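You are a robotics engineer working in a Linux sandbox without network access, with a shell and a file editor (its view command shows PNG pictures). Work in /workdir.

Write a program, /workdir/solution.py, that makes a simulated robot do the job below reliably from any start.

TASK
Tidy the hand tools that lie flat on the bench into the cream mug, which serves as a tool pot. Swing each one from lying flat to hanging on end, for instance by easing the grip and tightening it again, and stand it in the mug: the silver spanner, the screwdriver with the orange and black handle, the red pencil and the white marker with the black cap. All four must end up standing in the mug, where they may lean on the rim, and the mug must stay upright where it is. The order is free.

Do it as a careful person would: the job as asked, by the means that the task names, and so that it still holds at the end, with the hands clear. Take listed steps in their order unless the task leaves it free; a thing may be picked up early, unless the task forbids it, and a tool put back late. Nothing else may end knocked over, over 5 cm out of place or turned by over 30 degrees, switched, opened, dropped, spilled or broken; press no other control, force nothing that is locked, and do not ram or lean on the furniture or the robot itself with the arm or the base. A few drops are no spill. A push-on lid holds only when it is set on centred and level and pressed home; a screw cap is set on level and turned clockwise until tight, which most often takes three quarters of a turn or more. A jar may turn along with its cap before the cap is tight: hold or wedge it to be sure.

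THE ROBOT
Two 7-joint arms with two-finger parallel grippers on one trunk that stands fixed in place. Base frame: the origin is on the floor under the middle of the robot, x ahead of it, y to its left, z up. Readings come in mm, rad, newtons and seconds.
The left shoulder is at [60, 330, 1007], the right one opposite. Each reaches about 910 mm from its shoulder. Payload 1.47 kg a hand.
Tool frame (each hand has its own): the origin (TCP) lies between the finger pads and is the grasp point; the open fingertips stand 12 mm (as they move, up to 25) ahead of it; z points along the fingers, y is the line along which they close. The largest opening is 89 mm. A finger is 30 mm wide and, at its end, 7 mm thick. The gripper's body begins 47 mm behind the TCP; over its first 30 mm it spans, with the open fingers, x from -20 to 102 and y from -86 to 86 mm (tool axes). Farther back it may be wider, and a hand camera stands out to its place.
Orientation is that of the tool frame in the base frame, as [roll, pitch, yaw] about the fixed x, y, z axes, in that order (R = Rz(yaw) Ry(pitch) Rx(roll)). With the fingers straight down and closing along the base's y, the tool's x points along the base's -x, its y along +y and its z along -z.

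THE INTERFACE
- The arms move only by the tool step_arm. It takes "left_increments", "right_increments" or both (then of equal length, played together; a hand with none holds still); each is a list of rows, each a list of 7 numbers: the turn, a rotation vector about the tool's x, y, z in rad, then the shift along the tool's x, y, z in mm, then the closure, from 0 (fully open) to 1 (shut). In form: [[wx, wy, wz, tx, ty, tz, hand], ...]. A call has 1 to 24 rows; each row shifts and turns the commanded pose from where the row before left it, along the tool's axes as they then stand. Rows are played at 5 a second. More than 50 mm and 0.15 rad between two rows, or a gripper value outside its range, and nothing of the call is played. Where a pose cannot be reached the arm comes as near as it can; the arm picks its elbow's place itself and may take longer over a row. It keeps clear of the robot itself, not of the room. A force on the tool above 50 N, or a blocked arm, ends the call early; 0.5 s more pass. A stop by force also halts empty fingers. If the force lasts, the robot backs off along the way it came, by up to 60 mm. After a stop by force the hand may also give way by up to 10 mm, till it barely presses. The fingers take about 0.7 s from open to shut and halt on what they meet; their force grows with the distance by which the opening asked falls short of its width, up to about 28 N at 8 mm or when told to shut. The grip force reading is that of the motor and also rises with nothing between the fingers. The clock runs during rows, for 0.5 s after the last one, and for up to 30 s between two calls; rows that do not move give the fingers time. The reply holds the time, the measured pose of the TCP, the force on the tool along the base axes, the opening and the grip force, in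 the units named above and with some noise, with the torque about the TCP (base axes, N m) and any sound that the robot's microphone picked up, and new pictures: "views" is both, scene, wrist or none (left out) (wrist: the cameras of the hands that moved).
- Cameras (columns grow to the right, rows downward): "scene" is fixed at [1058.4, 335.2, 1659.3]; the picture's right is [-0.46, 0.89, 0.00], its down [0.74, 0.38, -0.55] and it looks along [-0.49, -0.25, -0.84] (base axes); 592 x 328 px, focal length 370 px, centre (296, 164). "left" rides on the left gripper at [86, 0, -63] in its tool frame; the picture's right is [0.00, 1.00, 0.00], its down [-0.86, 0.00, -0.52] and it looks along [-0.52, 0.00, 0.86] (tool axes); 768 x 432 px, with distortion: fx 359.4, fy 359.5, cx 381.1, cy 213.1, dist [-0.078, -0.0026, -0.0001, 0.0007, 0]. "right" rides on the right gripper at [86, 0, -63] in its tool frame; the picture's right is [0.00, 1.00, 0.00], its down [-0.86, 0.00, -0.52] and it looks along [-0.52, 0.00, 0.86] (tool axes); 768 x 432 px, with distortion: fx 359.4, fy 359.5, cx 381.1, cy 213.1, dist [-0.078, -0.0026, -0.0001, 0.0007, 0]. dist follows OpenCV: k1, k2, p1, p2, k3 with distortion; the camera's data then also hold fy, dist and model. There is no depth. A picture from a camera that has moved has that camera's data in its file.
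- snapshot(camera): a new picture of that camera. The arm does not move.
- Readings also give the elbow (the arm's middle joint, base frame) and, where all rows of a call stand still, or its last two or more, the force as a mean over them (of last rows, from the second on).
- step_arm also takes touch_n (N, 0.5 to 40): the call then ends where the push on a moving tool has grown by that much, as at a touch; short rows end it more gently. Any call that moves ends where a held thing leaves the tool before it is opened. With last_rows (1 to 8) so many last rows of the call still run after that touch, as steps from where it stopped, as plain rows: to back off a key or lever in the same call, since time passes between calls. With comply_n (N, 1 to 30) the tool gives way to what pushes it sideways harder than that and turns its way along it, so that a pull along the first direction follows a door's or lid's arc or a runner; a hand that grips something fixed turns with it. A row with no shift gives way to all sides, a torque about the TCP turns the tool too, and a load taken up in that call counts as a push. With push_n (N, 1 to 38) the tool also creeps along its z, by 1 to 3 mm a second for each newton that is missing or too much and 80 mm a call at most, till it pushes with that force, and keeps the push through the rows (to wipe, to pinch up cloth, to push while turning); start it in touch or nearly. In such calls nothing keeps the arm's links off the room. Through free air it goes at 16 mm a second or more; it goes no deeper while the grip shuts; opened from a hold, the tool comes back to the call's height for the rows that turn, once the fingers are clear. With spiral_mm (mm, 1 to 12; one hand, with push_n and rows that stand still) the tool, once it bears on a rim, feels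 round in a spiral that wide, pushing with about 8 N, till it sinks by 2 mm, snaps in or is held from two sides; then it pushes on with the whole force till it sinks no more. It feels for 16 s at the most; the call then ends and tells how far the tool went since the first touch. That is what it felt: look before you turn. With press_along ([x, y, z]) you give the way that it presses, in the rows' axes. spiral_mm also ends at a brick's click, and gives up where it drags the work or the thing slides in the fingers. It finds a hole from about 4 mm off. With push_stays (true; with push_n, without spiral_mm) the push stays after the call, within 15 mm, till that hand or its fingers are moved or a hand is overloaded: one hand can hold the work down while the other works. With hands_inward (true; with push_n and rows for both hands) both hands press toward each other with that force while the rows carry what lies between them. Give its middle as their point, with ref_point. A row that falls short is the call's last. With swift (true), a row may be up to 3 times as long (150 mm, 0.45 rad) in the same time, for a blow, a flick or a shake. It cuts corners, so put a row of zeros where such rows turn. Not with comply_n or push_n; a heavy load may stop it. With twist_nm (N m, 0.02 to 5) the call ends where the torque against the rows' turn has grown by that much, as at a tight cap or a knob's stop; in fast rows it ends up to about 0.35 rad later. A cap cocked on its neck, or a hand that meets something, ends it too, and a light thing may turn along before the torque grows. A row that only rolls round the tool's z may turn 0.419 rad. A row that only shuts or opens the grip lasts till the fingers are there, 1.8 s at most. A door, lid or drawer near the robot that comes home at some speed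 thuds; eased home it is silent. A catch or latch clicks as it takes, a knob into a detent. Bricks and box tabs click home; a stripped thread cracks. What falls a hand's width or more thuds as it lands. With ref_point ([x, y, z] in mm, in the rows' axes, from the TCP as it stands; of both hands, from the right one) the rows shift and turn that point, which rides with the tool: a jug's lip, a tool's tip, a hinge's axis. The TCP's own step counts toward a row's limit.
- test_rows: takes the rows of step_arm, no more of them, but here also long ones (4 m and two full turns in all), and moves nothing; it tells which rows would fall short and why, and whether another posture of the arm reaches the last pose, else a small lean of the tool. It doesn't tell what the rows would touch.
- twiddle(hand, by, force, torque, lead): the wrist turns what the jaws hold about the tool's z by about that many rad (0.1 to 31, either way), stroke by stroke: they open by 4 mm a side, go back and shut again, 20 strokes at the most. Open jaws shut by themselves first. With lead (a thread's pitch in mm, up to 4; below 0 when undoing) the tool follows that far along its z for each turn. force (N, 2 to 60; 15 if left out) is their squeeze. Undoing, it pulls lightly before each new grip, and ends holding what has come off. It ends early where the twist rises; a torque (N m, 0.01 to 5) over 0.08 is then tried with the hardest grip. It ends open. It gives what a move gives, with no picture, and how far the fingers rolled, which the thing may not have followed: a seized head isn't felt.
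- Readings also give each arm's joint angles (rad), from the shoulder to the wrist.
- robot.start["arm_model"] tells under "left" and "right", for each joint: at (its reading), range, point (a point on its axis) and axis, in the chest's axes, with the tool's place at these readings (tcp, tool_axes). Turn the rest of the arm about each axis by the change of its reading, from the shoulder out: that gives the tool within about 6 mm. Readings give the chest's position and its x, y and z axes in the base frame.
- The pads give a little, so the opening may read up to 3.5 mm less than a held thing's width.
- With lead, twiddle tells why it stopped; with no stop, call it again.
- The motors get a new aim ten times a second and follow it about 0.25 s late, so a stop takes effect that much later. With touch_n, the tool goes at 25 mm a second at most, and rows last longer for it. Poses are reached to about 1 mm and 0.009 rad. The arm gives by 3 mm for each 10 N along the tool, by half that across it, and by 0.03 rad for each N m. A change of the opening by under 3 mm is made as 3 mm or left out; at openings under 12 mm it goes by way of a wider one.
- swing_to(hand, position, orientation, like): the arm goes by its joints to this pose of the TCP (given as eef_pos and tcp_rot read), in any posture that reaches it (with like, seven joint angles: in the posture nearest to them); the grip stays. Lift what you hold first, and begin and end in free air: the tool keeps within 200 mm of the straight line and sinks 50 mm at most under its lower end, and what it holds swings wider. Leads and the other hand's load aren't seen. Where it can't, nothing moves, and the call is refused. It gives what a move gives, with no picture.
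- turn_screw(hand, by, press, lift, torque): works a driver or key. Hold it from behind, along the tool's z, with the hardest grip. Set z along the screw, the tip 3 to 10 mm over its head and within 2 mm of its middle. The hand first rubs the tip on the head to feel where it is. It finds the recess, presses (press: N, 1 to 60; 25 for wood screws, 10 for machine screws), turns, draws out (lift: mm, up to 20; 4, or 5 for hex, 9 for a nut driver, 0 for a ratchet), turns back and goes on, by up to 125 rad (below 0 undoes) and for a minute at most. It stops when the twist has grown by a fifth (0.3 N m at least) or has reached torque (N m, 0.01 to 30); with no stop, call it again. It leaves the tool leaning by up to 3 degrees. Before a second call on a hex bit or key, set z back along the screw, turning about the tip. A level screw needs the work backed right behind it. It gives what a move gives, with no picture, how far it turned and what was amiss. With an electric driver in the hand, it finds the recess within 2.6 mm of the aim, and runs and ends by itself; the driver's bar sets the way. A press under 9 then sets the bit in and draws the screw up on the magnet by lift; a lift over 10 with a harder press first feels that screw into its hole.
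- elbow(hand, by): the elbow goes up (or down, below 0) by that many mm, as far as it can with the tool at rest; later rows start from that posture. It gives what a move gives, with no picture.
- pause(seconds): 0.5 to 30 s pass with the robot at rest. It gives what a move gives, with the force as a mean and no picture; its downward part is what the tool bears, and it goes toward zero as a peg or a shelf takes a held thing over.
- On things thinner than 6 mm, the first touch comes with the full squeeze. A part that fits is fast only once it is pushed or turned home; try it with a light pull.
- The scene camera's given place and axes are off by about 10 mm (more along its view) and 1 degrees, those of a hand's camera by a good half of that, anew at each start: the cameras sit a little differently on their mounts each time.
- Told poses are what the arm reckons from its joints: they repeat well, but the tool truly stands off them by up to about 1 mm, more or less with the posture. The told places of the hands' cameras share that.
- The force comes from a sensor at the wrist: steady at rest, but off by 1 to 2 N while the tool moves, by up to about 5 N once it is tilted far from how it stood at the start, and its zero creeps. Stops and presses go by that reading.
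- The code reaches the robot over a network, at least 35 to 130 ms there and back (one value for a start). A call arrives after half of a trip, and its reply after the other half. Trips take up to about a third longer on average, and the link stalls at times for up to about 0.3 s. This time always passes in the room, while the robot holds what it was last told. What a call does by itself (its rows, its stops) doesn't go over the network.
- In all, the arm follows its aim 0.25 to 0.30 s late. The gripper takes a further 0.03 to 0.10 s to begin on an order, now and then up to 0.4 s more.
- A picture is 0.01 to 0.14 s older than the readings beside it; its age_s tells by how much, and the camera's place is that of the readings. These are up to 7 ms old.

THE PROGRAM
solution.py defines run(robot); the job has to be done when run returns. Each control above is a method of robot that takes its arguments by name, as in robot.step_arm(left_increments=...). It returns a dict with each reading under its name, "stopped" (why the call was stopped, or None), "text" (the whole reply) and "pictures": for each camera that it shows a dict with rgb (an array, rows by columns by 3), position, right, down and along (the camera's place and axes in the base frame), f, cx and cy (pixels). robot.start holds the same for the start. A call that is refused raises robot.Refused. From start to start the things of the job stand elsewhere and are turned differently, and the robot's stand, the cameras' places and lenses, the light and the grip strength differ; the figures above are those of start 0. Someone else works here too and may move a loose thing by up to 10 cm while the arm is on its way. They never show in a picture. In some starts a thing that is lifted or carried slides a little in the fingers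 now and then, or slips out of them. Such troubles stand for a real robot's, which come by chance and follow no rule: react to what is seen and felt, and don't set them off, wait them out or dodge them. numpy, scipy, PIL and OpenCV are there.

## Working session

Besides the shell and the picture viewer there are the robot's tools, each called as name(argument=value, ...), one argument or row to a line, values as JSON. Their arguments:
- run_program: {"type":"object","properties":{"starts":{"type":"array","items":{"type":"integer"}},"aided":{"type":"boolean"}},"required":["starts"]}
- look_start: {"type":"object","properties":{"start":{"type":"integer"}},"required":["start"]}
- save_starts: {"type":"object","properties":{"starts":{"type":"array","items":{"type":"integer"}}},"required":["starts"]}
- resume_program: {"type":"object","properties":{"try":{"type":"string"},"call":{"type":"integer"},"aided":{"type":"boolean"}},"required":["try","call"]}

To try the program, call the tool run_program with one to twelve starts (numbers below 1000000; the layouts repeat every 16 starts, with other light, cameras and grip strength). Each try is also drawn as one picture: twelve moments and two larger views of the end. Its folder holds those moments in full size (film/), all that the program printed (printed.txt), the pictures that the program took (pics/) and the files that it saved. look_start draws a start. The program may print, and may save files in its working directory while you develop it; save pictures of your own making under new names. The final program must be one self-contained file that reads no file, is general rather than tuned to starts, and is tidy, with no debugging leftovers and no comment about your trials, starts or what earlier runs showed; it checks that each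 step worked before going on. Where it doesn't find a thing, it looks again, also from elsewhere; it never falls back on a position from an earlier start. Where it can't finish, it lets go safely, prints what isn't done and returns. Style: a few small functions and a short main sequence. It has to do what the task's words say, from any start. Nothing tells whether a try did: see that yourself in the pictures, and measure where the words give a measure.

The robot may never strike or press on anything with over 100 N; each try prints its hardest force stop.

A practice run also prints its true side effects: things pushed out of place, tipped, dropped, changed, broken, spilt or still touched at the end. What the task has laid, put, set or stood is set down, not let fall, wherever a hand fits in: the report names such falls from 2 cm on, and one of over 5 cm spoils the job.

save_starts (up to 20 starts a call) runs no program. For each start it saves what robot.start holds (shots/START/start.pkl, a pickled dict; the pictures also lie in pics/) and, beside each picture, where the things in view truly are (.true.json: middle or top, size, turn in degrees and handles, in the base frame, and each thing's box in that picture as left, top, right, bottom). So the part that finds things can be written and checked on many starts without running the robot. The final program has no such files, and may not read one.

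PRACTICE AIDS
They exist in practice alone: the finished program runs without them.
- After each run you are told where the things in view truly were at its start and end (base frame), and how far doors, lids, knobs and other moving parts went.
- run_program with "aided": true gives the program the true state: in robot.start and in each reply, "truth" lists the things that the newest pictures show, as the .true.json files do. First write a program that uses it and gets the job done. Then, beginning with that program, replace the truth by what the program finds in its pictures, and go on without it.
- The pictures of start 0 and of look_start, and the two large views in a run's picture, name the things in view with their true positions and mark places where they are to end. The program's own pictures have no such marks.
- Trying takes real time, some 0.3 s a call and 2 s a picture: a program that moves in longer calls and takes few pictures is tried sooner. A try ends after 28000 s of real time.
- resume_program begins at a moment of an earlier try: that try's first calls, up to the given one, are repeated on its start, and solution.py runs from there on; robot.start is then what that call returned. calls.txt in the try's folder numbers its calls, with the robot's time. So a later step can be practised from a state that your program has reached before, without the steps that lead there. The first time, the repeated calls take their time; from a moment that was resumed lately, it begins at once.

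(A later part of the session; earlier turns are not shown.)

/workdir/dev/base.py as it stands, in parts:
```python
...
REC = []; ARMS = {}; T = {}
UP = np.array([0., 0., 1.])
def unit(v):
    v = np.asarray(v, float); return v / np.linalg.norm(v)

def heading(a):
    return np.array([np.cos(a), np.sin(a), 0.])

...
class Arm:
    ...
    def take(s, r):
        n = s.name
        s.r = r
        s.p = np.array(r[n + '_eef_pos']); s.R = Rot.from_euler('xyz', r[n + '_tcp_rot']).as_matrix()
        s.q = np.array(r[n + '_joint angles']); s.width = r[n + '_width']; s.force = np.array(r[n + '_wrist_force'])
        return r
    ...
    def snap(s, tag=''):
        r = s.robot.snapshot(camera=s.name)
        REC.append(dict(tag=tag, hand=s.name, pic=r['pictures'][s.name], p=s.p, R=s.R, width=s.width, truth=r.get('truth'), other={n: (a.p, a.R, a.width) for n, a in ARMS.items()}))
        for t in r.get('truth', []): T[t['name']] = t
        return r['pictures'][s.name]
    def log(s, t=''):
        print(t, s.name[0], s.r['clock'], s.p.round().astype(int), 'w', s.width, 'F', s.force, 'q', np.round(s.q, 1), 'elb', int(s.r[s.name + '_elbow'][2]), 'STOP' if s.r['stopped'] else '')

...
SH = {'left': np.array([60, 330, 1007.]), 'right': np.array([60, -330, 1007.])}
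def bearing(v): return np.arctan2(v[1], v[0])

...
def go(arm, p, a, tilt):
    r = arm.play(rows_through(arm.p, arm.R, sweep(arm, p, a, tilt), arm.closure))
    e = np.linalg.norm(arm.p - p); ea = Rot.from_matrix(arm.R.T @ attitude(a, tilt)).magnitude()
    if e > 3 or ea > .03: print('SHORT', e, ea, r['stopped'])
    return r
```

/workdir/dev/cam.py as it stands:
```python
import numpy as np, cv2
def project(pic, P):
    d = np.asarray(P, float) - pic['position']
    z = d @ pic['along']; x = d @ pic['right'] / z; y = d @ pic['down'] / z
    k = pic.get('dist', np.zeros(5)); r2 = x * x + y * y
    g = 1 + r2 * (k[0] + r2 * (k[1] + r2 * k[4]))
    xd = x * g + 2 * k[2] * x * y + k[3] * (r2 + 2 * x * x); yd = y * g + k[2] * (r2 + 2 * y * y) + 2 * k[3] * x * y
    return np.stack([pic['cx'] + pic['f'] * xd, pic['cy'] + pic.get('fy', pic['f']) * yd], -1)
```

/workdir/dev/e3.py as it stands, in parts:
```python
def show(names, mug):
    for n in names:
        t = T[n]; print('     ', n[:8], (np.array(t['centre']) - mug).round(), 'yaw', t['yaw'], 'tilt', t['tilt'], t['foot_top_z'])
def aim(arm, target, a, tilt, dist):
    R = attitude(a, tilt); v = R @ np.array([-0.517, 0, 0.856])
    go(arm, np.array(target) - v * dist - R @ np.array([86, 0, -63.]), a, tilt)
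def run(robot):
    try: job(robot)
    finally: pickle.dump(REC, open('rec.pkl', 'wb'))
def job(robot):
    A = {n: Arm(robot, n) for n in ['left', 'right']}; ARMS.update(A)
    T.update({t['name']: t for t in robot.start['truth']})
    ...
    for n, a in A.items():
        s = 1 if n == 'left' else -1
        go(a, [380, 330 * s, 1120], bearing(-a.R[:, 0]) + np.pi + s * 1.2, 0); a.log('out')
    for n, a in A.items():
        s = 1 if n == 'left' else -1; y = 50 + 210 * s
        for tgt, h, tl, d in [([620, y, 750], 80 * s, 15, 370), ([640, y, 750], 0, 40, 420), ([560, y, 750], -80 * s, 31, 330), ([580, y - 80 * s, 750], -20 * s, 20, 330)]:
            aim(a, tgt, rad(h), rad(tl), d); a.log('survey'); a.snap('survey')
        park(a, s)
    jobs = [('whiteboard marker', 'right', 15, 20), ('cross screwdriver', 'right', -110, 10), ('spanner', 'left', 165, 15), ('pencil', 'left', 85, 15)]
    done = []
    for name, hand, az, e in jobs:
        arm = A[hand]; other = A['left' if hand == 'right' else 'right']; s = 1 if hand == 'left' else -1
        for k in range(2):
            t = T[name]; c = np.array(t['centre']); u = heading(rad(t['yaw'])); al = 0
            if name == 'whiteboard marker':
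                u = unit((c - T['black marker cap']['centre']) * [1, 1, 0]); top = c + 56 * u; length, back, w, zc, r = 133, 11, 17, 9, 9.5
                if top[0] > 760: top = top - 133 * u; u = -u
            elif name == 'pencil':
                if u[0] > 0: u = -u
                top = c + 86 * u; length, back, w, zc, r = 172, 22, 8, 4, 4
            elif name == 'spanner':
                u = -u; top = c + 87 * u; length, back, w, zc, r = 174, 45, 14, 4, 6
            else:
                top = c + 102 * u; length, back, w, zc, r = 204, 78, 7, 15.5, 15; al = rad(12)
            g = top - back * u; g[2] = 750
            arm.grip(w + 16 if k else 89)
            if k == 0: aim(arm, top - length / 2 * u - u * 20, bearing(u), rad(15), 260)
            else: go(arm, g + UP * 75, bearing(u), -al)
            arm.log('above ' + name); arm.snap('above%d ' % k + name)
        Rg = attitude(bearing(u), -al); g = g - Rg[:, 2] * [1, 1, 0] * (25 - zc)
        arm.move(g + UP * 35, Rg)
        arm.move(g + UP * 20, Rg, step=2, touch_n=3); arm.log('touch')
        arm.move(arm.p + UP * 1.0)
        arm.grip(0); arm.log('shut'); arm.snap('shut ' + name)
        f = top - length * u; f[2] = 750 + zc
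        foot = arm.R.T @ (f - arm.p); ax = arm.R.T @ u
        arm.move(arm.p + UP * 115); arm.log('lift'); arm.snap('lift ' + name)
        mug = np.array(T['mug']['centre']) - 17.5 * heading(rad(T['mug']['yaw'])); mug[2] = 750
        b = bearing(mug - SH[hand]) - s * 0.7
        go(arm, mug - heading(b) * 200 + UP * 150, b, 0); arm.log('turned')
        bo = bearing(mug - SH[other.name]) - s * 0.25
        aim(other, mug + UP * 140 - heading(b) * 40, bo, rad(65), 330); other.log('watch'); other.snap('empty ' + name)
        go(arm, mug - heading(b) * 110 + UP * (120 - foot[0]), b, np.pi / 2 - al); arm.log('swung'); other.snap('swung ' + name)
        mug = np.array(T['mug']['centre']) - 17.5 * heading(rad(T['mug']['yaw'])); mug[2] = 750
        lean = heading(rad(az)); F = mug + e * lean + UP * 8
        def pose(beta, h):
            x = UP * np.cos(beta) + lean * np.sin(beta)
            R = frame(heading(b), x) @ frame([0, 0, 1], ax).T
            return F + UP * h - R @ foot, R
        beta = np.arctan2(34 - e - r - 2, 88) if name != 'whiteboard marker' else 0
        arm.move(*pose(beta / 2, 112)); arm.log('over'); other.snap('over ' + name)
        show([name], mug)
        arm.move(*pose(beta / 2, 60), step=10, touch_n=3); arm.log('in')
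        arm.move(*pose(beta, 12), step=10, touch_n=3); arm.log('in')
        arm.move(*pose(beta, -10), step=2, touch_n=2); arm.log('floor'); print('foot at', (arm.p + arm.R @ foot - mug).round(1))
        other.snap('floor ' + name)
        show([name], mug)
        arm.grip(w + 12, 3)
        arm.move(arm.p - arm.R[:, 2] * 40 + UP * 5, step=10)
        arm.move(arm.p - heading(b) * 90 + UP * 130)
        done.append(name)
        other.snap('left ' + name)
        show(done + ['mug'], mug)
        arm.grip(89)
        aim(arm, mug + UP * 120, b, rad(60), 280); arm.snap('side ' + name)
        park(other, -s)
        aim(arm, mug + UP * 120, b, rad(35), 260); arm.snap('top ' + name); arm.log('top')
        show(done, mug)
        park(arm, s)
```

View /workdir/tmp/a.png

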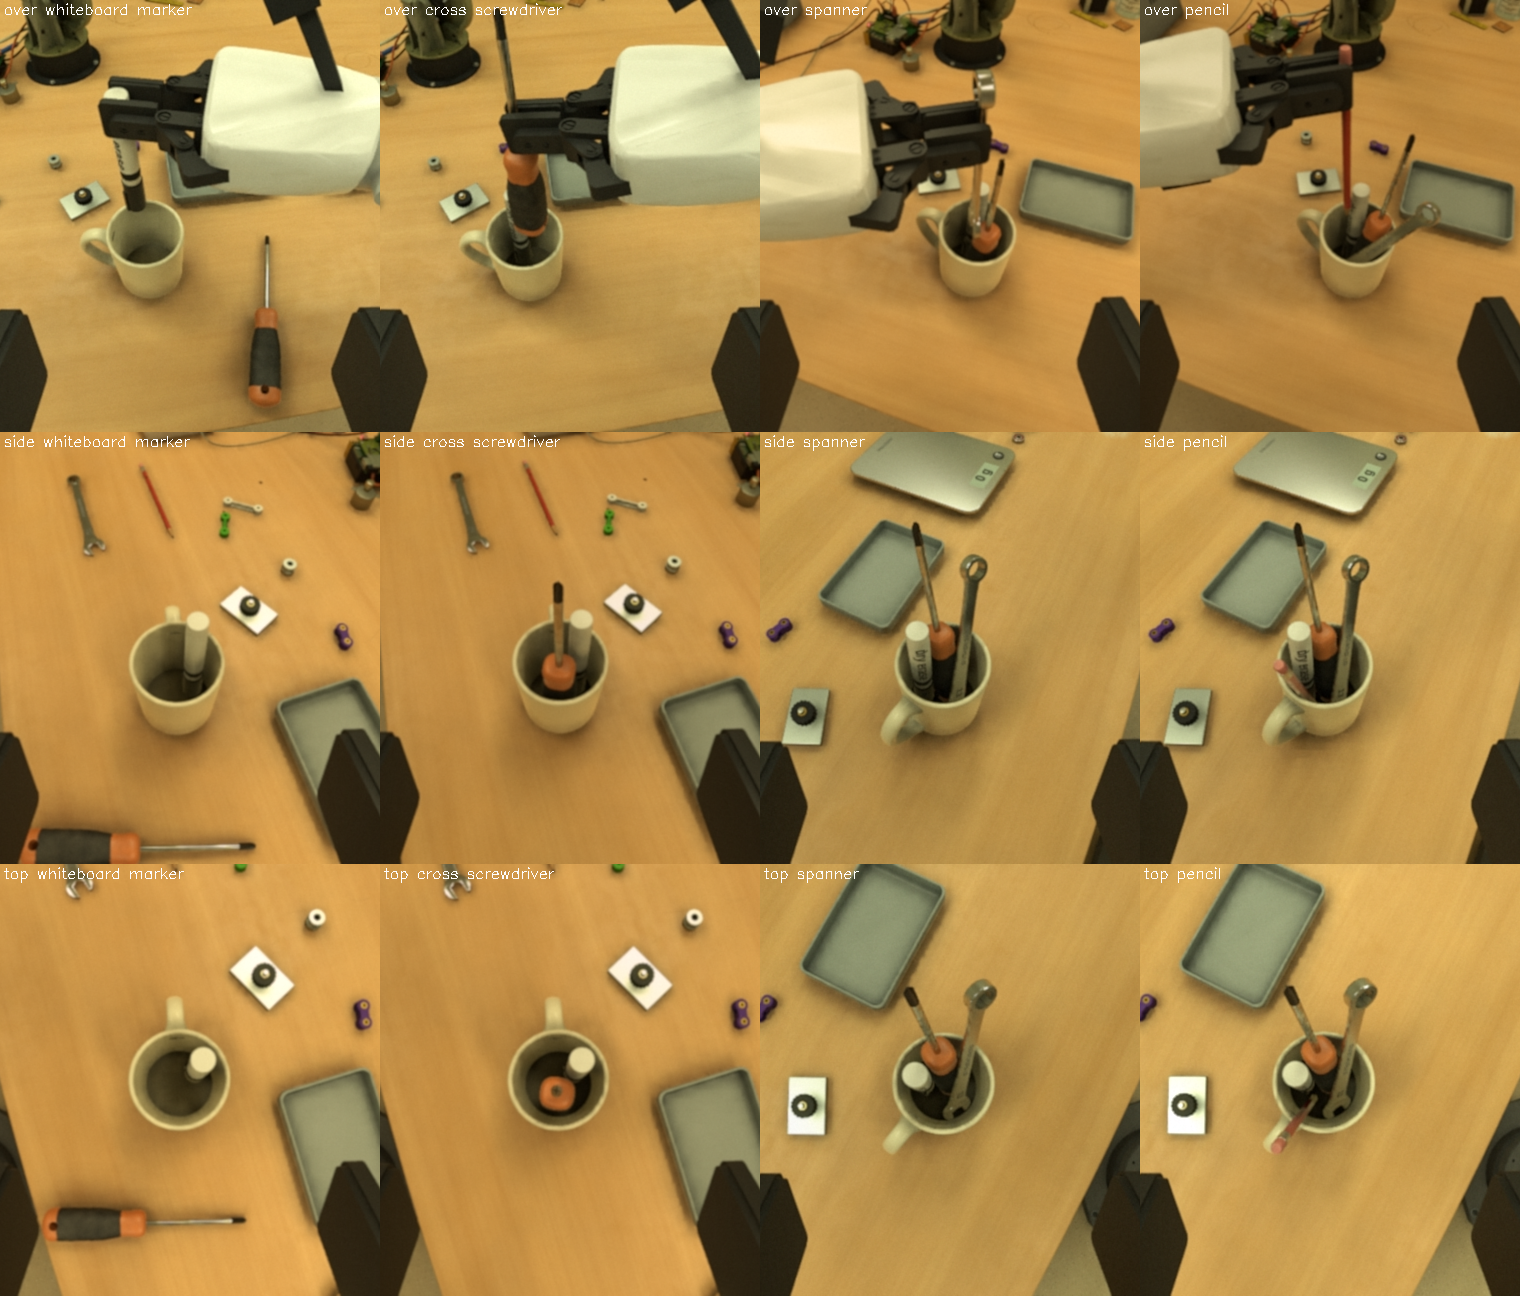

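```bash
cd /workdir && python3 - <<'EOF'
s=open('dev/e3.py').read()
s=s.replace("jobs = [('whiteboard marker', 'right', 15, 20), ('cross screwdriver', 'right', -110, 10), ('spanner', 'left', 165, 15), ('pencil', 'left', 85, 15)]",
"jobs = [('whiteboard marker', 'right', (22, 4), (22, 4)), ('cross screwdriver', 'right', (-2, -13), (-3, -18)), ('spanner', 'left', (-12, 13), (-24, 6)), ('pencil', 'left', (3, 18), (7, 27))]")
s=s.replace("for name, hand, az, e in jobs:","for name, hand, ft, rim in jobs:")
s=s.replace("u = -u; top = c + 87 * u","top = c + 87 * u")
s=s.replace("b = bearing(mug - SH[hand]) - s * 0.7\n        go(arm, mug - heading(b) * 200 + UP * 150, b, 0); arm.log('turned')",
"b = bearing(mug - SH[hand]) - s * 0.8\n        inhand('lift')\n        go(arm, mug - heading(b) * 200 + UP * 150, b - s * 0.4, 0); arm.log('turned'); inhand('turned')\n        arm.take(robot.elbow(hand=hand, by=200)); arm.log('elbow')")
s=s.replace("        f = top - length * u;","""        def inhand(tag):
            tt = {t['name']: t for t in arm.r.get('truth', [])}.get(name)
            if tt: print('   inhand', tag, name[:8], (arm.R.T @ (np.array(tt['centre']) - arm.p)).round(), 'tilt', tt['tilt'], 'w', arm.width)
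        inhand('shut')
        f = top - length * u;""")
s=s.replace("aim(other, mug + UP * 140 - heading(b) * 40, bo, rad(65), 330)","aim(other, mug + UP * 140 - heading(b) * 55, bo, rad(80), 300)")
s=s.replace("other.snap('swung ' + name)","inhand('swung'); other.snap('swung ' + name)")
s=s.replace("lean = heading(rad(az)); F = mug + e * lean + UP * 8","dl = np.array([rim[0] - ft[0] + 1e-6, rim[1] - ft[1], 0]); lean = unit(dl); F = mug + [*ft, 7]")
s=s.replace("beta = np.arctan2(34 - e - r - 2, 88) if name != 'whiteboard marker' else 0","beta = np.arctan2(np.linalg.norm(dl), 88)")
s=s.replace("arm.log('over'); other.snap('over ' + name)\n        show([name], mug)","arm.log('over'); inhand('over')")
s=s.replace("other.snap('floor ' + name)\n        show([name], mug)","inhand('floor')")
s=s.replace("        show(done + ['mug'], mug)\n","").replace("        show(done, mug)","        show(done + ['mug'], mug)")
s=s.replace("; arm.snap('shut ' + name)","").replace("; arm.snap('lift ' + name)","")
s=s.replace("aim(arm, mug + UP * 120, b, rad(60), 280); arm.snap('side ' + name)","aim(arm, mug + UP * 120, b, rad(70), 280); arm.snap('side ' + name)")
s=s.replace("        park(arm, s)\n","        park(arm, s); arm.take(robot.elbow(hand=hand, by=200)); arm.log('parked')\n")
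s=s.replace("        pickle","pickle").replace("    finally: pickle.dump(REC, open('rec.pkl', 'wb'))","    finally:\n        pickle.dump(REC, open('rec.pkl', 'wb')); open('log.txt', 'w').write('\\n'.join(LOG))")
s="LOG = []\ndef print(*a): LOG.append(' '.join(map(str, a)))\n"+s
open('dev/e4.py','w').write(s)
EOF
cat dev/base.py dev/e4.py > solution.py
```

```text
(no output)
```

run_program(
  starts=[1,2,3,5,7,12],
  aided=true,
)

```text
start 1: the program ran to its end; ended at 266 s after 158 calls; force stops 0; side effects: none; picture: runs/005_start1/film.png
truly, at the start (base frame, mm): spanner middle [656.0, 217.0, 754.0], turned 166.0 degrees; mug middle [672.0, 90.0, 797.0], turned 116.0 degrees; cross screwdriver middle [590.0, -200.0, 765.0], turned -90.0 degrees; pencil middle [731.0, 406.0, 754.0], turned -136.0 degrees; whiteboard marker middle [677.0, -226.0, 759.0], turned -90.0 degrees; black marker cap middle [620.0, -226.0, 759.0], turned -90.0 degrees
truly, at the end (base frame, mm): spanner middle [626.0, 30.0, 811.0], turned 86.0 degrees; mug middle [656.0, 91.0, 797.0], turned 145.0 degrees; cross screwdriver middle [606.0, -127.0, 765.0], turned -87.0 degrees; pencil middle [680.0, 110.0, 842.0], turned 64.0 degrees; whiteboard marker middle [689.0, 93.0, 834.0], turned 65.0 degrees
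truly, parts that move: home key slides from 0 (shut) to 2 (open) mm: -0 at the start, -0 to -0 on the way, -0 at the end; tilt down key slides from 0 (shut) to 2 (open) mm: -0 at the start, -0 to -0 on the way, -0 at the end; shutter key slides from 0 (shut) to 2 (open) mm: -0 at the start, -0 to -0 on the way, -0 at the end; elbow down key slides from 0 (shut) to 2 (open) mm: -0 at the start, -0 to -0 on the way, -0 at the end; tilt up key slides from 0 (shut) to 2 (open) mm: -0 at the start, -0 to -0 on the way, -0 at the end; elbow up key slides from 0 (shut) to 2 (open) mm: -0 at the start, -0 to -0 on the way, -0 at the end; lift down key slides from 0 (shut) to 2 (open) mm: -0 at the start, -0 to -0 on the way, -0 at the end; tight bore of the green idler wheel slides from 0 (shut) to 5 (open) mm: 0 at the start, 0 to 0 on the way, 0 at the end

start 2: the program ran to its end; ended at 247 s after 154 calls; force stops 0; side effects: none; picture: runs/005_start2/film.png
truly, at the start (base frame, mm): spanner middle [560.0, 150.0, 754.0], turned -98.0 degrees; mug middle [684.0, 54.0, 797.0], turned 159.0 degrees; cross screwdriver middle [587.0, -146.0, 765.0], turned 165.0 degrees; pencil middle [658.0, 294.0, 754.0], turned -118.0 degrees; whiteboard marker middle [677.0, -226.0, 759.0], turned -90.0 degrees; black marker cap middle [620.0, -226.0, 759.0], turned -90.0 degrees
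truly, at the end (base frame, mm): spanner middle [684.0, 61.0, 830.0], turned 134.0 degrees; mug middle [684.0, 54.0, 797.0], turned 159.0 degrees; cross screwdriver middle [630.0, -193.0, 765.0], turned 166.0 degrees; pencil middle [709.0, 78.0, 842.0], turned 71.0 degrees; whiteboard marker middle [723.0, 50.0, 834.0], turned 35.0 degrees
truly, parts that move: home key slides from 0 (shut) to 2 (open) mm: -0 at the start, -0 to -0 on the way, -0 at the end; tilt down key slides from 0 (shut) to 2 (open) mm: -0 at the start, -0 to -0 on the way, -0 at the end; shutter key slides from 0 (shut) to 2 (open) mm: -0 at the start, -0 to -0 on the way, -0 at the end; elbow down key slides from 0 (shut) to 2 (open) mm: -0 at the start, -0 to -0 on the way, -0 at the end; tilt up key slides from 0 (shut) to 2 (open) mm: -0 at the start, -0 to -0 on the way, -0 at the end; elbow up key slides from 0 (shut) to 2 (open) mm: -0 at the start, -0 to -0 on the way, -0 at the end; lift down key slides from 0 (shut) to 2 (open) mm: -0 at the start, -0 to -0 on the way, -0 at the end; parts scale tare button slides from 0 (shut) to 2 (open) mm: -0 at the start, -0 to -0 on the way, -0 at the end

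start 3: the program ran to its end; ended at 239 s after 155 calls; force stops 0; side effects: none; picture: runs/005_start3/film.png
truly, at the start (base frame, mm): spanner middle [408.0, 231.0, 754.0], turned 41.0 degrees; mug middle [511.0, 23.0, 797.0], turned -51.0 degrees; cross screwdriver middle [404.0, -171.0, 765.0], turned -84.0 degrees; pencil middle [566.0, 359.0, 754.0], turned -96.0 degrees; whiteboard marker middle [527.0, -276.0, 759.0], turned -90.0 degrees; black marker cap middle [470.0, -276.0, 759.0], turned -90.0 degrees; short printed finger link middle [675.0, 205.0, 754.0], turned -114.0 degrees; thumb nut middle [650.0, 60.0, 764.0], turned -63.0 degrees
truly, at the end (base frame, mm): spanner middle [412.0, 235.0, 754.0], turned 42.0 degrees; mug middle [511.0, 23.0, 797.0], turned -51.0 degrees; cross screwdriver middle [496.0, 18.0, 858.0], turned -99.0 degrees; pencil middle [509.0, 67.0, 842.0], turned 67.0 degrees; whiteboard marker middle [523.0, 44.0, 834.0], turned 43.0 degrees; parts scale tare button middle [639.0, -415.0, 769.0], slid to -0.0 (shut 0.0, open 2.0); home key middle [647.0, 454.0, 778.0], slid to -0.0 (shut 0.0, open 2.0); tilt down key middle [647.0, 482.0, 778.0], slid to -0.0 (shut 0.0, open 2.0); elbow down key middle [647.0, 510.0, 778.0], slid to -0.0 (shut 0.0, open 2.0); shutter key middle [681.0, 454.0, 778.0], slid to -0.0 (shut 0.0, open 2.0); black marker cap middle [522.0, 45.0, 777.0], turned 43.0 degrees
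truly, parts that move: parts scale tare button slides from 0 (shut) to 2 (open) mm: -0 at the start, -0 to -0 on the way, -0 at the end; home key slides from 0 (shut) to 2 (open) mm: -0 at the start, -0 to -0 on the way, -0 at the end; shutter key slides from 0 (shut) to 2 (open) mm: -0 at the start, -0 to -0 on the way, -0 at the end; tilt down key slides from 0 (shut) to 2 (open) mm: -0 at the start, -0 to -0 on the way, -0 at the end; tilt up key slides from 0 (shut) to 2 (open) mm: -0 at the start, -0 to -0 on the way, -0 at the end; elbow down key slides from 0 (shut) to 2 (open) mm: -0 at the start, -0 to -0 on the way, -0 at the end; elbow up key slides from 0 (shut) to 2 (open) mm: -0 at the start, -0 to -0 on the way, -0 at the end; lift down key slides from 0 (shut) to 2 (open) mm: -0 at the start, -0 to -0 on the way, -0 at the end

start 5: the program ran to its end; ended at 254 s after 154 calls; force stops 0; side effects: none; picture: runs/005_start5/film.png
truly, at the start (base frame, mm): spanner middle [531.0, 200.0, 754.0], turned -100.0 degrees; mug middle [699.0, 43.0, 797.0], turned 96.0 degrees; cross screwdriver middle [641.0, -196.0, 765.0], turned 163.0 degrees; pencil middle [674.0, 230.0, 754.0], turned 59.0 degrees; whiteboard marker middle [677.0, -276.0, 759.0], turned -90.0 degrees; black marker cap middle [620.0, -276.0, 759.0], turned -90.0 degrees
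truly, at the end (base frame, mm): spanner middle [517.0, 137.0, 754.0], turned -101.0 degrees; mug middle [699.0, 43.0, 797.0], turned 96.0 degrees; cross screwdriver middle [698.0, 7.0, 858.0], turned -105.0 degrees; pencil middle [621.0, 190.0, 754.0], turned 56.0 degrees; whiteboard marker middle [723.0, 29.0, 834.0], turned 33.0 degrees
truly, parts that move: home key slides from 0 (shut) to 2 (open) mm: -0 at the start, -0 to -0 on the way, -0 at the end; tilt down key slides from 0 (shut) to 2 (open) mm: -0 at the start, -0 to -0 on the way, -0 at the end; shutter key slides from 0 (shut) to 2 (open) mm: -0 at the start, -0 to -0 on the way, -0 at the end; elbow down key slides from 0 (shut) to 2 (open) mm: -0 at the start, -0 to -0 on the way, -0 at the end; tilt up key slides from 0 (shut) to 2 (open) mm: -0 at the start, -0 to -0 on the way, -0 at the end; lift down key slides from 0 (shut) to 2 (open) mm: -0 at the start, -0 to -0 on the way, -0 at the end; elbow up key slides from 0 (shut) to 2 (open) mm: -0 at the start, -0 to -0 on the way, -0 at the end; lens focus ring turns from 0 (shut) to 120 (open) degrees: 0 at the start, 0 to 0 on the way, 0 at the end

start 7: the program ran to its end; ended at 249 s after 155 calls; force stops 0; side effects: none; picture: runs/005_start7/film.png
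truly, at the start (base frame, mm): spanner middle [580.0, 155.0, 754.0], turned 82.0 degrees; mug middle [710.0, -84.0, 797.0], turned 14.0 degrees; cross screwdriver middle [602.0, -279.0, 765.0], turned 82.0 degrees; pencil middle [718.0, 229.0, 754.0], turned 173.0 degrees; whiteboard marker middle [727.0, -276.0, 759.0], turned -90.0 degrees
truly, at the end (base frame, mm): spanner middle [741.0, 84.0, 762.0], turned 18.0 degrees; mug middle [710.0, -84.0, 797.0], turned 14.0 degrees; cross screwdriver middle [711.0, -104.0, 859.0], turned -16.0 degrees; pencil middle [764.0, 199.0, 754.0], turned 172.0 degrees; whiteboard marker middle [715.0, -81.0, 813.0], turned 112.0 degrees
truly, parts that move: home key slides from 0 (shut) to 2 (open) mm: -0 at the start, -0 to -0 on the way, -0 at the end; tilt down key slides from 0 (shut) to 2 (open) mm: -0 at the start, -0 to -0 on the way, -0 at the end; shutter key slides from 0 (shut) to 2 (open) mm: -0 at the start, -0 to -0 on the way, -0 at the end; elbow down key slides from 0 (shut) to 2 (open) mm: -0 at the start, -0 to -0 on the way, -0 at the end; tilt up key slides from 0 (shut) to 2 (open) mm: -0 at the start, -0 to -0 on the way, -0 at the end; lift down key slides from 0 (shut) to 2 (open) mm: -0 at the start, -0 to -0 on the way, -0 at the end; elbow up key slides from 0 (shut) to 2 (open) mm: -0 at the start, -0 to -0 on the way, -0 at the end; pan right key slides from 0 (shut) to 2 (open) mm: -0 at the start, -0 to -0 on the way, -0 at the end

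start 12: the program ran to its end; ended at 264 s after 157 calls; force stops 0; side effects: none; picture: runs/005_start12/film.png
truly, at the start (base frame, mm): spanner middle [487.0, 394.0, 754.0], turned 102.0 degrees; mug middle [618.0, 51.0, 797.0], turned 14.0 degrees; cross screwdriver middle [540.0, -150.0, 765.0], turned -90.0 degrees; pencil middle [664.0, 419.0, 754.0], turned 108.0 degrees; whiteboard marker middle [627.0, -176.0, 759.0], turned -90.0 degrees; black marker cap middle [570.0, -175.0, 759.0], turned -90.0 degrees
truly, at the end (base frame, mm): spanner middle [609.0, 67.0, 831.0], turned 45.0 degrees; mug middle [618.0, 52.0, 797.0], turned 12.0 degrees; cross screwdriver middle [615.0, 27.0, 858.0], turned -27.0 degrees; pencil middle [664.0, 425.0, 754.0], turned 110.0 degrees; whiteboard marker middle [622.0, 50.0, 834.0], turned 36.0 degrees
truly, parts that move: home key slides from 0 (shut) to 2 (open) mm: -0 at the start, -0 to -0 on the way, -0 at the end; shutter key slides from 0 (shut) to 2 (open) mm: -0 at the start, -0 to -0 on the way, -0 at the end; tilt down key slides from 0 (shut) to 2 (open) mm: -0 at the start, -0 to -0 on the way, -0 at the end; tilt up key slides from 0 (shut) to 2 (open) mm: -0 at the start, -0 to -0 on the way, -0 at the end; elbow down key slides from 0 (shut) to 2 (open) mm: -0 at the start, -0 to -0 on the way, -0 at the end; camera head turns from 0 (shut) to 40 (open) degrees: 0 at the start, 0 to 0 on the way, 0 at the end; tight bore of the green idler wheel slides from 0 (shut) to 5 (open) mm: 0 at the start, 0 to 0 on the way, 0 at the end; parts scale tare button slides from 0 (shut) to 2 (open) mm: -0 at the start, -0 to -0 on the way, -0 at the end
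```

```bash
cd /workdir; ls runs; for r in runs/00[5-9]* runs/010*; do echo == $r; grep -E "SHORT|foot at" $r/log.txt | tr '\n' ' '; echo; grep -E "^swung" $r/log.txt | cut -d' ' -f 1,2 --complement | sed 's/.*q/q/' | tr '\n' ' '; echo; grep -E "^      " $r/log.txt | tail -5; done
```

```text
002_start0
003_start0
004_start0
005_start1
005_start12
005_start2
005_start3
005_start5
005_start7
== runs/005_start1
foot at [22.5  4.7  8.1] SHORT 3.3749074061372646 0.003306420032747669 None foot at [ -1.2 -13.8  -3.2] foot at [-10.6  13.   -2.7] SHORT 42.45224396146245 0.21707373678920333 None foot at [ 3.2 17.   7.3] 
q [ 0.   0.6  0.1  1.8  1.8  1.3 -2.4] elb 1223  q [-0.4  0.6  0.7  1.8  1.4  0.9 -2.2] elb 1227  q [-0.5  0.4  0.4  2.   1.7  1.3 -2.4] elb 1256  q [-0.3  0.3  0.2  2.1  1.7  1.4 -2.4] elb 1268  
      whiteboa [19. 12. 84.] yaw 65.0 tilt 180 [778.0, 890.0]
      cross sc [ -64. -208.   15.] yaw -87.0 tilt 0 [750.0, 781.0]
      spanner [-44. -51.  61.] yaw 86.0 tilt 90 [742.0, 880.0]
      pencil [10. 29. 92.] yaw 64.0 tilt 96 [757.0, 928.0]
      mug [-14.  10.  47.] yaw 145.0 tilt 0 [750.0, 845.0]
== runs/005_start12
foot at [21.7  3.5  8.6] foot at [ -1.1 -12.8   6.5] foot at [-10.4  12.9  98.6] foot at [ 3.3 18.8 -3.2] 
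q [ 0.2  0.4 -0.1  2.1  1.8  1.5 -2.4] elb 1260  q [-0.4  0.3  0.6  2.1  1.5  1.1 -2.3] elb 1268  q [ 0.1  0.3 -0.2  2.2  1.7  1.5 -2.5] elb 1278  q [-1.4  1.2  1.6  2.3  0.7  0.4 -2.1] elb 1103  
      whiteboa [21.  3. 84.] yaw 36.0 tilt 180 [778.0, 890.0]
      cross sc [ 14. -20. 108.] yaw -27.0 tilt 93 [754.0, 962.0]
      spanner [ 8. 20. 81.] yaw 45.0 tilt 67 [751.0, 911.0]
      pencil [ 63. 378.   4.] yaw 110.0 tilt 0 [750.0, 758.0]
      mug [17.  5. 47.] yaw 12.0 tilt 0 [750.0, 845.0]
== runs/005_start2
foot at [22.5  4.1  7.8] foot at [ -2.5 -11.9  -2.9] foot at [-11.9  12.8   6.3] foot at [ 3.2 17.6  7.6] 
q [-0.   0.6  0.1  1.7  1.7  1.3 -2.4] elb 1223  q [ 0.2  0.5 -0.1  1.7  1.7  1.2 -2.2] elb 1238  q [ 2.  -1.3 -1.7  2.   0.7  0.4 -2.1] elb 1090  q [ 2.  -1.2 -1.7  2.   0.8  0.5 -2.1] elb 1119  
      whiteboa [23.  2. 84.] yaw 35.0 tilt 180 [778.0, 890.0]
      cross sc [ -70. -241.   15.] yaw 166.0 tilt 0 [750.0, 781.0]
      spanner [-16.  13.  80.] yaw 134.0 tilt 126 [756.0, 904.0]
      pencil [ 9. 30. 92.] yaw 71.0 tilt 97 [757.0, 928.0]
      mug [-16.   6.  47.] yaw 159.0 tilt 0 [750.0, 845.0]
== runs/005_start3
foot at [21.9  3.7  7. ] foot at [ -1.9 -12.5   6. ] foot at [-12.   13.7  -2.7] foot at [ 4.1 17.2  7.1] 
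q [ 0.9  0.3 -0.9  2.3  1.8  1.7 -2.5] elb 1279  q [-0.6  0.1  0.7  2.3  1.5  1.3 -2.4] elb 1295  q [ 1.6 -1.2 -1.5  2.5  0.8  0.6 -2.2] elb 1129  q [ 1.5 -0.6 -1.5  2.5  1.3  1.  -2.4] elb 1248  
      whiteboa [23.  7. 84.] yaw 43.0 tilt 180 [778.0, 890.0]
      cross sc [ -4. -19. 108.] yaw -99.0 tilt 93 [756.0, 961.0]
      spanner [-88. 198.   4.] yaw 42.0 tilt 1 [748.0, 759.0]
      pencil [ 9. 30. 92.] yaw 67.0 tilt 98 [757.0, 928.0]
      mug [ 11. -14.  47.] yaw -51.0 tilt 0 [750.0, 845.0]
== runs/005_start5
foot at [22.1  4.6  7.6] foot at [ -2.4 -12.6   6.6] SHORT 3.366006535941357 0.007930051791645984 None SHORT 118.51566580883276 0.0945715722002845 stopped in row 1 (left hand): the held thing left the tool; the commanded pose is now the measured one foot at [-11.2  13.1  -2.5] SHORT 3.2449961479176066 0.008665870355369846 None foot at [ 3.4 17.9 -3. ] 
q [ 2.2 -1.4 -1.7  1.9  0.4  0.4 -1.9] elb 1051  q [ 2.2 -1.1 -1.7  1.9  0.5  0.4 -1.8] elb 1123  q [ 2.2 -0.9 -1.9  1.9  1.2  0.7 -2.3] elb 1175  q [ 2.1 -1.1 -1.7  1.9  0.9  0.5 -2.2] elb 1134  
      whiteboa [22.  3. 84.] yaw 33.0 tilt 180 [778.0, 890.0]
      cross sc [ -3. -19. 108.] yaw -105.0 tilt 93 [756.0, 961.0]
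      spanner [-184.  111.    4.] yaw -101.0 tilt 1 [748.0, 760.0]
      pencil [-80. 164.   4.] yaw 56.0 tilt 0 [750.0, 758.0]
      mug [-2. 17. 47.] yaw 96.0 tilt 0 [750.0, 845.0]
== runs/005_start7
SHORT 53.5548995745 0.40119709634786604 None foot at [21.6  4.5  7.7] SHORT 4.831505422601618 0.007411167678367691 None foot at [ -1.5 -13.4   6.6] SHORT 3.192177939902489 0.004484362311207484 None foot at [-12.2  12.6  46. ] SHORT 60.94653569242928 0.464823800484327 None foot at [ 2.7 17.4 -2.9] 
q [ 2.  -1.  -1.8  2.   1.2  0.7 -2.4] elb 1163  q [ 2.  -0.9 -1.8  2.   0.9  0.5 -2.1] elb 1181  q [-0.6  0.9  1.   1.7  1.3  0.8 -2.3] elb 1172  q [-0.3  0.7  0.6  1.7  1.5  1.  -2.3] elb 1213  
      whiteboa [22.  7. 63.] yaw 112.0 tilt 3 [757.0, 870.0]
      cross sc [ 18. -16. 109.] yaw -16.0 tilt 88 [755.0, 962.0]
      spanner [ 48. 172.  12.] yaw 18.0 tilt 90 [744.0, 780.0]
      pencil [ 71. 287.   4.] yaw 172.0 tilt 0 [750.0, 758.0]
      mug [17.  4. 47.] yaw 14.0 tilt 0 [750.0, 845.0]
== runs/010*

grep: runs/010*/log.txt: No such file or directory
grep: runs/010*/log.txt: No such file or directory
grep: runs/010*/log.txt: No such file or directory
```

```bash
cd /workdir; for r in 1 2 3 5 7 12; do echo == $r; grep -E "^(shut|touch|   inhand|in .*STOP)" runs/005_start$r/log.txt | sed -E 's/ F \[.*//; s/^   inhand //; s/\.//g; s/ +/ /g' | awk '/^touch/{printf "\n"} {printf "%s | ", $0}' | sed -E 's/(whiteboa|cross sc|spanner|pencil) //g; s/ tilt [0-9]+//g' | cut -c1-290; echo; done
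python3 - <<'EOF'
import pickle,numpy as np
for r in [1,2,3,5,7,12]:
    R=pickle.load(open(f'runs/005_start{r}/rec.pkl','rb'))
    last={}
    for x in R:
        for t in x['truth']:
            n=t['name']; c=np.array(t['centre'])
            if n in last and np.linalg.norm(c-last[n][0])>2.5 and abs(c[2]-last[n][0][2])<3 and c[2]<800: print(r,n,last[n][1],'->',x['tag'],c-last[n][0])
            last[n]=(c,x['tag'])
EOF
```

```text
== 1

touch r 599 [ 722 -226 775] w 326 | shut r 625 [ 722 -226 776] w 167 | shut [-44 1 17] w 167 | lift [-45 0 16] w 167 | turned [-45 1 17] w 167 | swung [-45 0 16] w 167 | over [-45 0 16] w 167 | floor [-45 0 16] w 167 | 
touch r 1107 [ 590 -228 781] w 228 | shut r 1125 [ 590 -228 782] w 00 | shut [-95 -16 38] w 00 | lift [-72 -16 150] w 00 | turned [ 2 -35 135] w 00 | swung [-245 -34 -51] w 00 | over [-262 -36 -135] w 00 | floor [-136 -35 -155] w 00 | 
touch l 1698 [616 226 775] w 296 | shut l 1716 [616 226 776] w 184 | shut [-42 -0 22] w 184 | lift [-38 -1 40] w 184 | turned [-32 2 51] w 184 | swung [-31 2 51] w 184 | over [-31 3 51] w 184 | floor [-20 2 64] w 180 | 
touch l 2264 [684 361 775] w 245 | shut l 2284 [685 361 776] w 71 | shut [-64 0 22] w 71 | lift [-64 0 22] w 71 | turned [-64 -1 23] w 75 | swung [-64 -0 22] w 71 | over [-64 -1 22] w 71 | floor [-64 -0 22] w 71 | 

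== 2

touch r 520 [ 722 -227 775] w 329 | shut r 537 [ 722 -227 776] w 168 | shut [-45 1 17] w 168 | lift [-45 1 17] w 168 | turned [-45 0 18] w 168 | swung [-46 1 17] w 168 | over [-46 0 17] w 168 | floor [-45 -0 17] w 168 | 
touch r 1047 [ 561 -140 778] w 228 | shut r 1067 [ 562 -140 779] w 00 | shut [-75 -34 30] w 00 | lift [-52 -34 142] w 00 | turned [-41 -31 135] w 00 | swung [-253 -12 -90] w 00 | over [-266 -11 -176] w 00 | floor [-140 -11 -199] w 00 | 
touch l 1572 [554 109 775] w 295 | shut l 1590 [554 109 776] w 188 | shut [-42 -1 22] w 188 | lift [-42 -1 28] w 188 | turned [-41 -1 29] w 188 | swung [-41 -1 31] w 188 | over [-41 -1 30] w 188 | floor [-41 -2 31] w 188 | 
touch l 2071 [628 238 775] w 240 | shut l 2091 [628 238 776] w 72 | shut [-64 -0 23] w 72 | lift [-63 0 23] w 72 | turned [-63 -1 23] w 72 | swung [-64 -0 23] w 72 | over [-64 0 23] w 72 | floor [-63 0 23] w 72 | 

== 3

touch r 499 [ 572 -276 775] w 328 | shut r 519 [ 572 -276 776] w 168 | shut [-45 -1 17] w 168 | lift [-45 -0 17] w 168 | turned [-44 -0 17] w 168 | swung [-45 0 18] w 168 | over [-45 -1 18] w 168 | floor [-44 -1 18] w 168 | 
touch r 988 [ 406 -197 777] w 232 | shut r 1006 [ 407 -197 778] w 61 | shut [-23 -1 19] w 61 | lift [-22 -1 18] w 61 | turned [-23 -0 18] w 61 | swung [-22 -1 19] w 61 | over [-22 -1 19] w 61 | floor [-23 0 19] w 61 | 
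touch l 1499 [440 259 775] w 304 | shut l 1517 [439 259 776] w 188 | shut [-42 -1 22] w 188 | lift [-37 -1 135] w 00 | turned [ 10 51 146] w 00 | swung [-245 48 -101] w 00 | over [-244 51 -172] w 00 | floor [-127 40 -174] w 00 | 
touch l 2023 [560 294 775] w 244 | shut l 2041 [559 295 776] w 72 | shut [-65 -0 22] w 72 | lift [-65 -0 23] w 72 | turned [-65 0 23] w 72 | swung [-65 0 23] w 72 | over [-65 0 23] w 72 | floor [-64 1 22] w 72 | 

== 5

touch r 523 [ 722 -276 775] w 329 | shut r 541 [ 721 -276 776] w 167 | shut [-44 -0 17] w 167 | lift [-45 1 16] w 167 | turned [-45 -1 17] w 167 | swung [-45 0 16] w 167 | over [-44 0 16] w 167 | floor [-44 -0 17] w 167 | 
touch r 1074 [ 617 -188 778] w 223 | shut r 1095 [ 617 -188 779] w 59 | shut [-22 -0 19] w 59 | lift [-23 -1 18] w 59 | turned [-23 -0 18] w 59 | swung [-22 0 18] w 59 | over [-22 1 18] w 59 | floor [-23 1 18] w 59 | 
touch l 1618 [524 159 775] w 294 | shut l 1636 [524 159 776] w 189 | shut [-42 -1 22] w 189 | lift [ 9 0 104] w 180 | turned [ 27 10 138] w 00 | swung [-245 137 -55] w 00 | over [-235 141 -123] w 00 | floor [-105 129 -127] w 00 | 
touch l 2133 [641 176 776] w 236 | shut l 2151 [641 176 776] w 00 | shut [-2 24 22] w 00 | lift [ -3 23 137] w 00 | turned [ 26 14 147] w 00 | swung [-266 23 -71] w 00 | over [-259 27 -147] w 00 | floor [-131 32 -142] w 00 | 

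== 7

touch r 537 [ 661 -276 775] w 328 | shut r 555 [ 661 -276 777] w 187 | shut [-67 0 17] w 187 | lift [-67 -0 17] w 187 | turned [-66 -1 17] w 187 | swung [-67 -1 17] w 187 | over [-66 -1 17] w 187 | floor [-67 -0 17] w 187 | 
touch r 1030 [ 606 -253 778] w 230 | shut r 1052 [ 605 -253 779] w 59 | shut [-22 -1 19] w 59 | lift [-23 -0 19] w 59 | turned [-23 -1 18] w 59 | swung [-23 -0 19] w 59 | over [-23 -1 19] w 59 | floor [-23 -1 19] w 59 | 
touch l 1551 [586 197 775] w 296 | shut l 1569 [586 197 776] w 191 | shut [-43 -1 22] w 191 | lift [-41 -0 37] w 187 | turned [-41 -1 37] w 187 | swung [-41 -1 38] w 187 | over [-41 -0 35] w 187 | in l 1755 [668 -59 976] w 187 | in l 1783 [663 -62 931] w 187 | floor [-41 3 34] w 187 | 
touch l 2097 [655 237 776] w 238 | shut l 2117 [655 237 777] w 00 | shut [-113 -25 23] w 00 | lift [-113 -24 138] w 00 | turned [-110 -87 146] w 00 | swung [-266 -123 -159] w 00 | over [-248 -120 -235] w 00 | floor [-112 -118 -227] w 00 | 

== 12

touch r 520 [ 672 -177 775] w 332 | shut r 541 [ 672 -177 776] w 168 | shut [-45 0 17] w 168 | lift [-44 0 18] w 168 | turned [-44 0 17] w 168 | swung [-45 -0 18] w 168 | over [-44 -0 17] w 168 | floor [-45 0 17] w 168 | 
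touch r 1041 [ 540 -176 778] w 225 | shut r 1062 [ 540 -176 779] w 61 | shut [-22 0 19] w 61 | lift [-22 -1 19] w 61 | turned [-22 -0 19] w 61 | swung [-23 -1 18] w 61 | over [-23 -1 18] w 61 | floor [-23 -0 19] w 61 | 
touch l 1608 [479 435 775] w 296 | shut l 1627 [479 435 776] w 189 | shut [-42 -1 22] w 189 | lift [-40 -1 27] w 185 | turned [-39 -2 27] w 185 | swung [-36 -2 28] w 172 | over [-35 -1 29] w 172 | in l 1826 [574 75 979] w 172 | in l 1838 [574 75 977] w 172 | floor [-34 -4 31] w 172 | 
touch l 2148 [644 480 775] w 235 | shut l 2175 [644 480 776] w 71 | shut [-64 1 22] w 71 | lift [-60 2 137] w 00 | turned [-199 -97 145] w 00 | swung [-267 -170 -234] w 00 | over [-246 -162 -311] w 00 | floor [-104 -159 -303] w 00 | 

1 cross screwdriver above0 cross screwdriver -> above1 cross screwdriver [13. 60.  0.]
1 cross screwdriver above1 cross screwdriver -> empty cross screwdriver [ 3. 13.  0.]
1 mug above1 spanner -> empty spanner [-16.   1.   0.]
1 black marker cap above1 spanner -> empty spanner [-14.  16.   0.]
2 cross screwdriver above0 cross screwdriver -> above1 cross screwdriver [ 43. -47.   0.]
3 spanner above1 spanner -> empty spanner [4. 4. 0.]
5 spanner above1 spanner -> empty spanner [-14. -63.   0.]
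5 pencil above1 pencil -> empty pencil [-53. -40.   0.]
7 pencil above1 pencil -> empty pencil [ 46. -30.   0.]
12 pencil above1 pencil -> empty pencil [0. 6. 0.]
```

```bash
cd /workdir; cat > dev/outl.py <<'EOF'
import sys; sys.path.insert(0,'dev')
from cam import *
import pickle
rows=[]
for name,z in [('spanner',754),('pencil',754),('cross screwdriver',765),('whiteboard marker',759)]:
  ims=[]
  for r in [3,5,12]:
    R=pickle.load(open(f'runs/005_start{r}/rec.pkl','rb'))
    x=[x for x in R if x['tag']=='above0 '+name][0]
    T={t['name']:t for t in x['truth']}; t=T[name]; c=np.array(t['centre']); a=np.radians(t['yaw'])
    if 'marker' in name: a=0; c=c-[10,0,0]
    u=np.array([np.cos(a),np.sin(a),0]); v=np.array([u[1],-u[0],0]); c[2]=z
    s,w=np.meshgrid(np.arange(-120,120,.25),np.arange(-24,24,.25))
    m=project(x['pic'],c+s[...,None]*u+w[...,None]*v).astype('float32')
    im=cv2.remap(x['pic']['rgb'][...,::-1],m[...,0],m[...,1],cv2.INTER_CUBIC)
    for k in range(0,960,40): im[::8,k]=(255,0,0)
    for k in range(16,192,40): im[k,::8]=(255,0,0)
    ims.append(im)
  rows.append(np.vstack(ims))
cv2.imwrite('tmp/a.png',np.vstack([np.hstack(rows[:2]),np.hstack(rows[2:])]))
EOF
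python3 dev/outl.py
```

```text
(no output)
```

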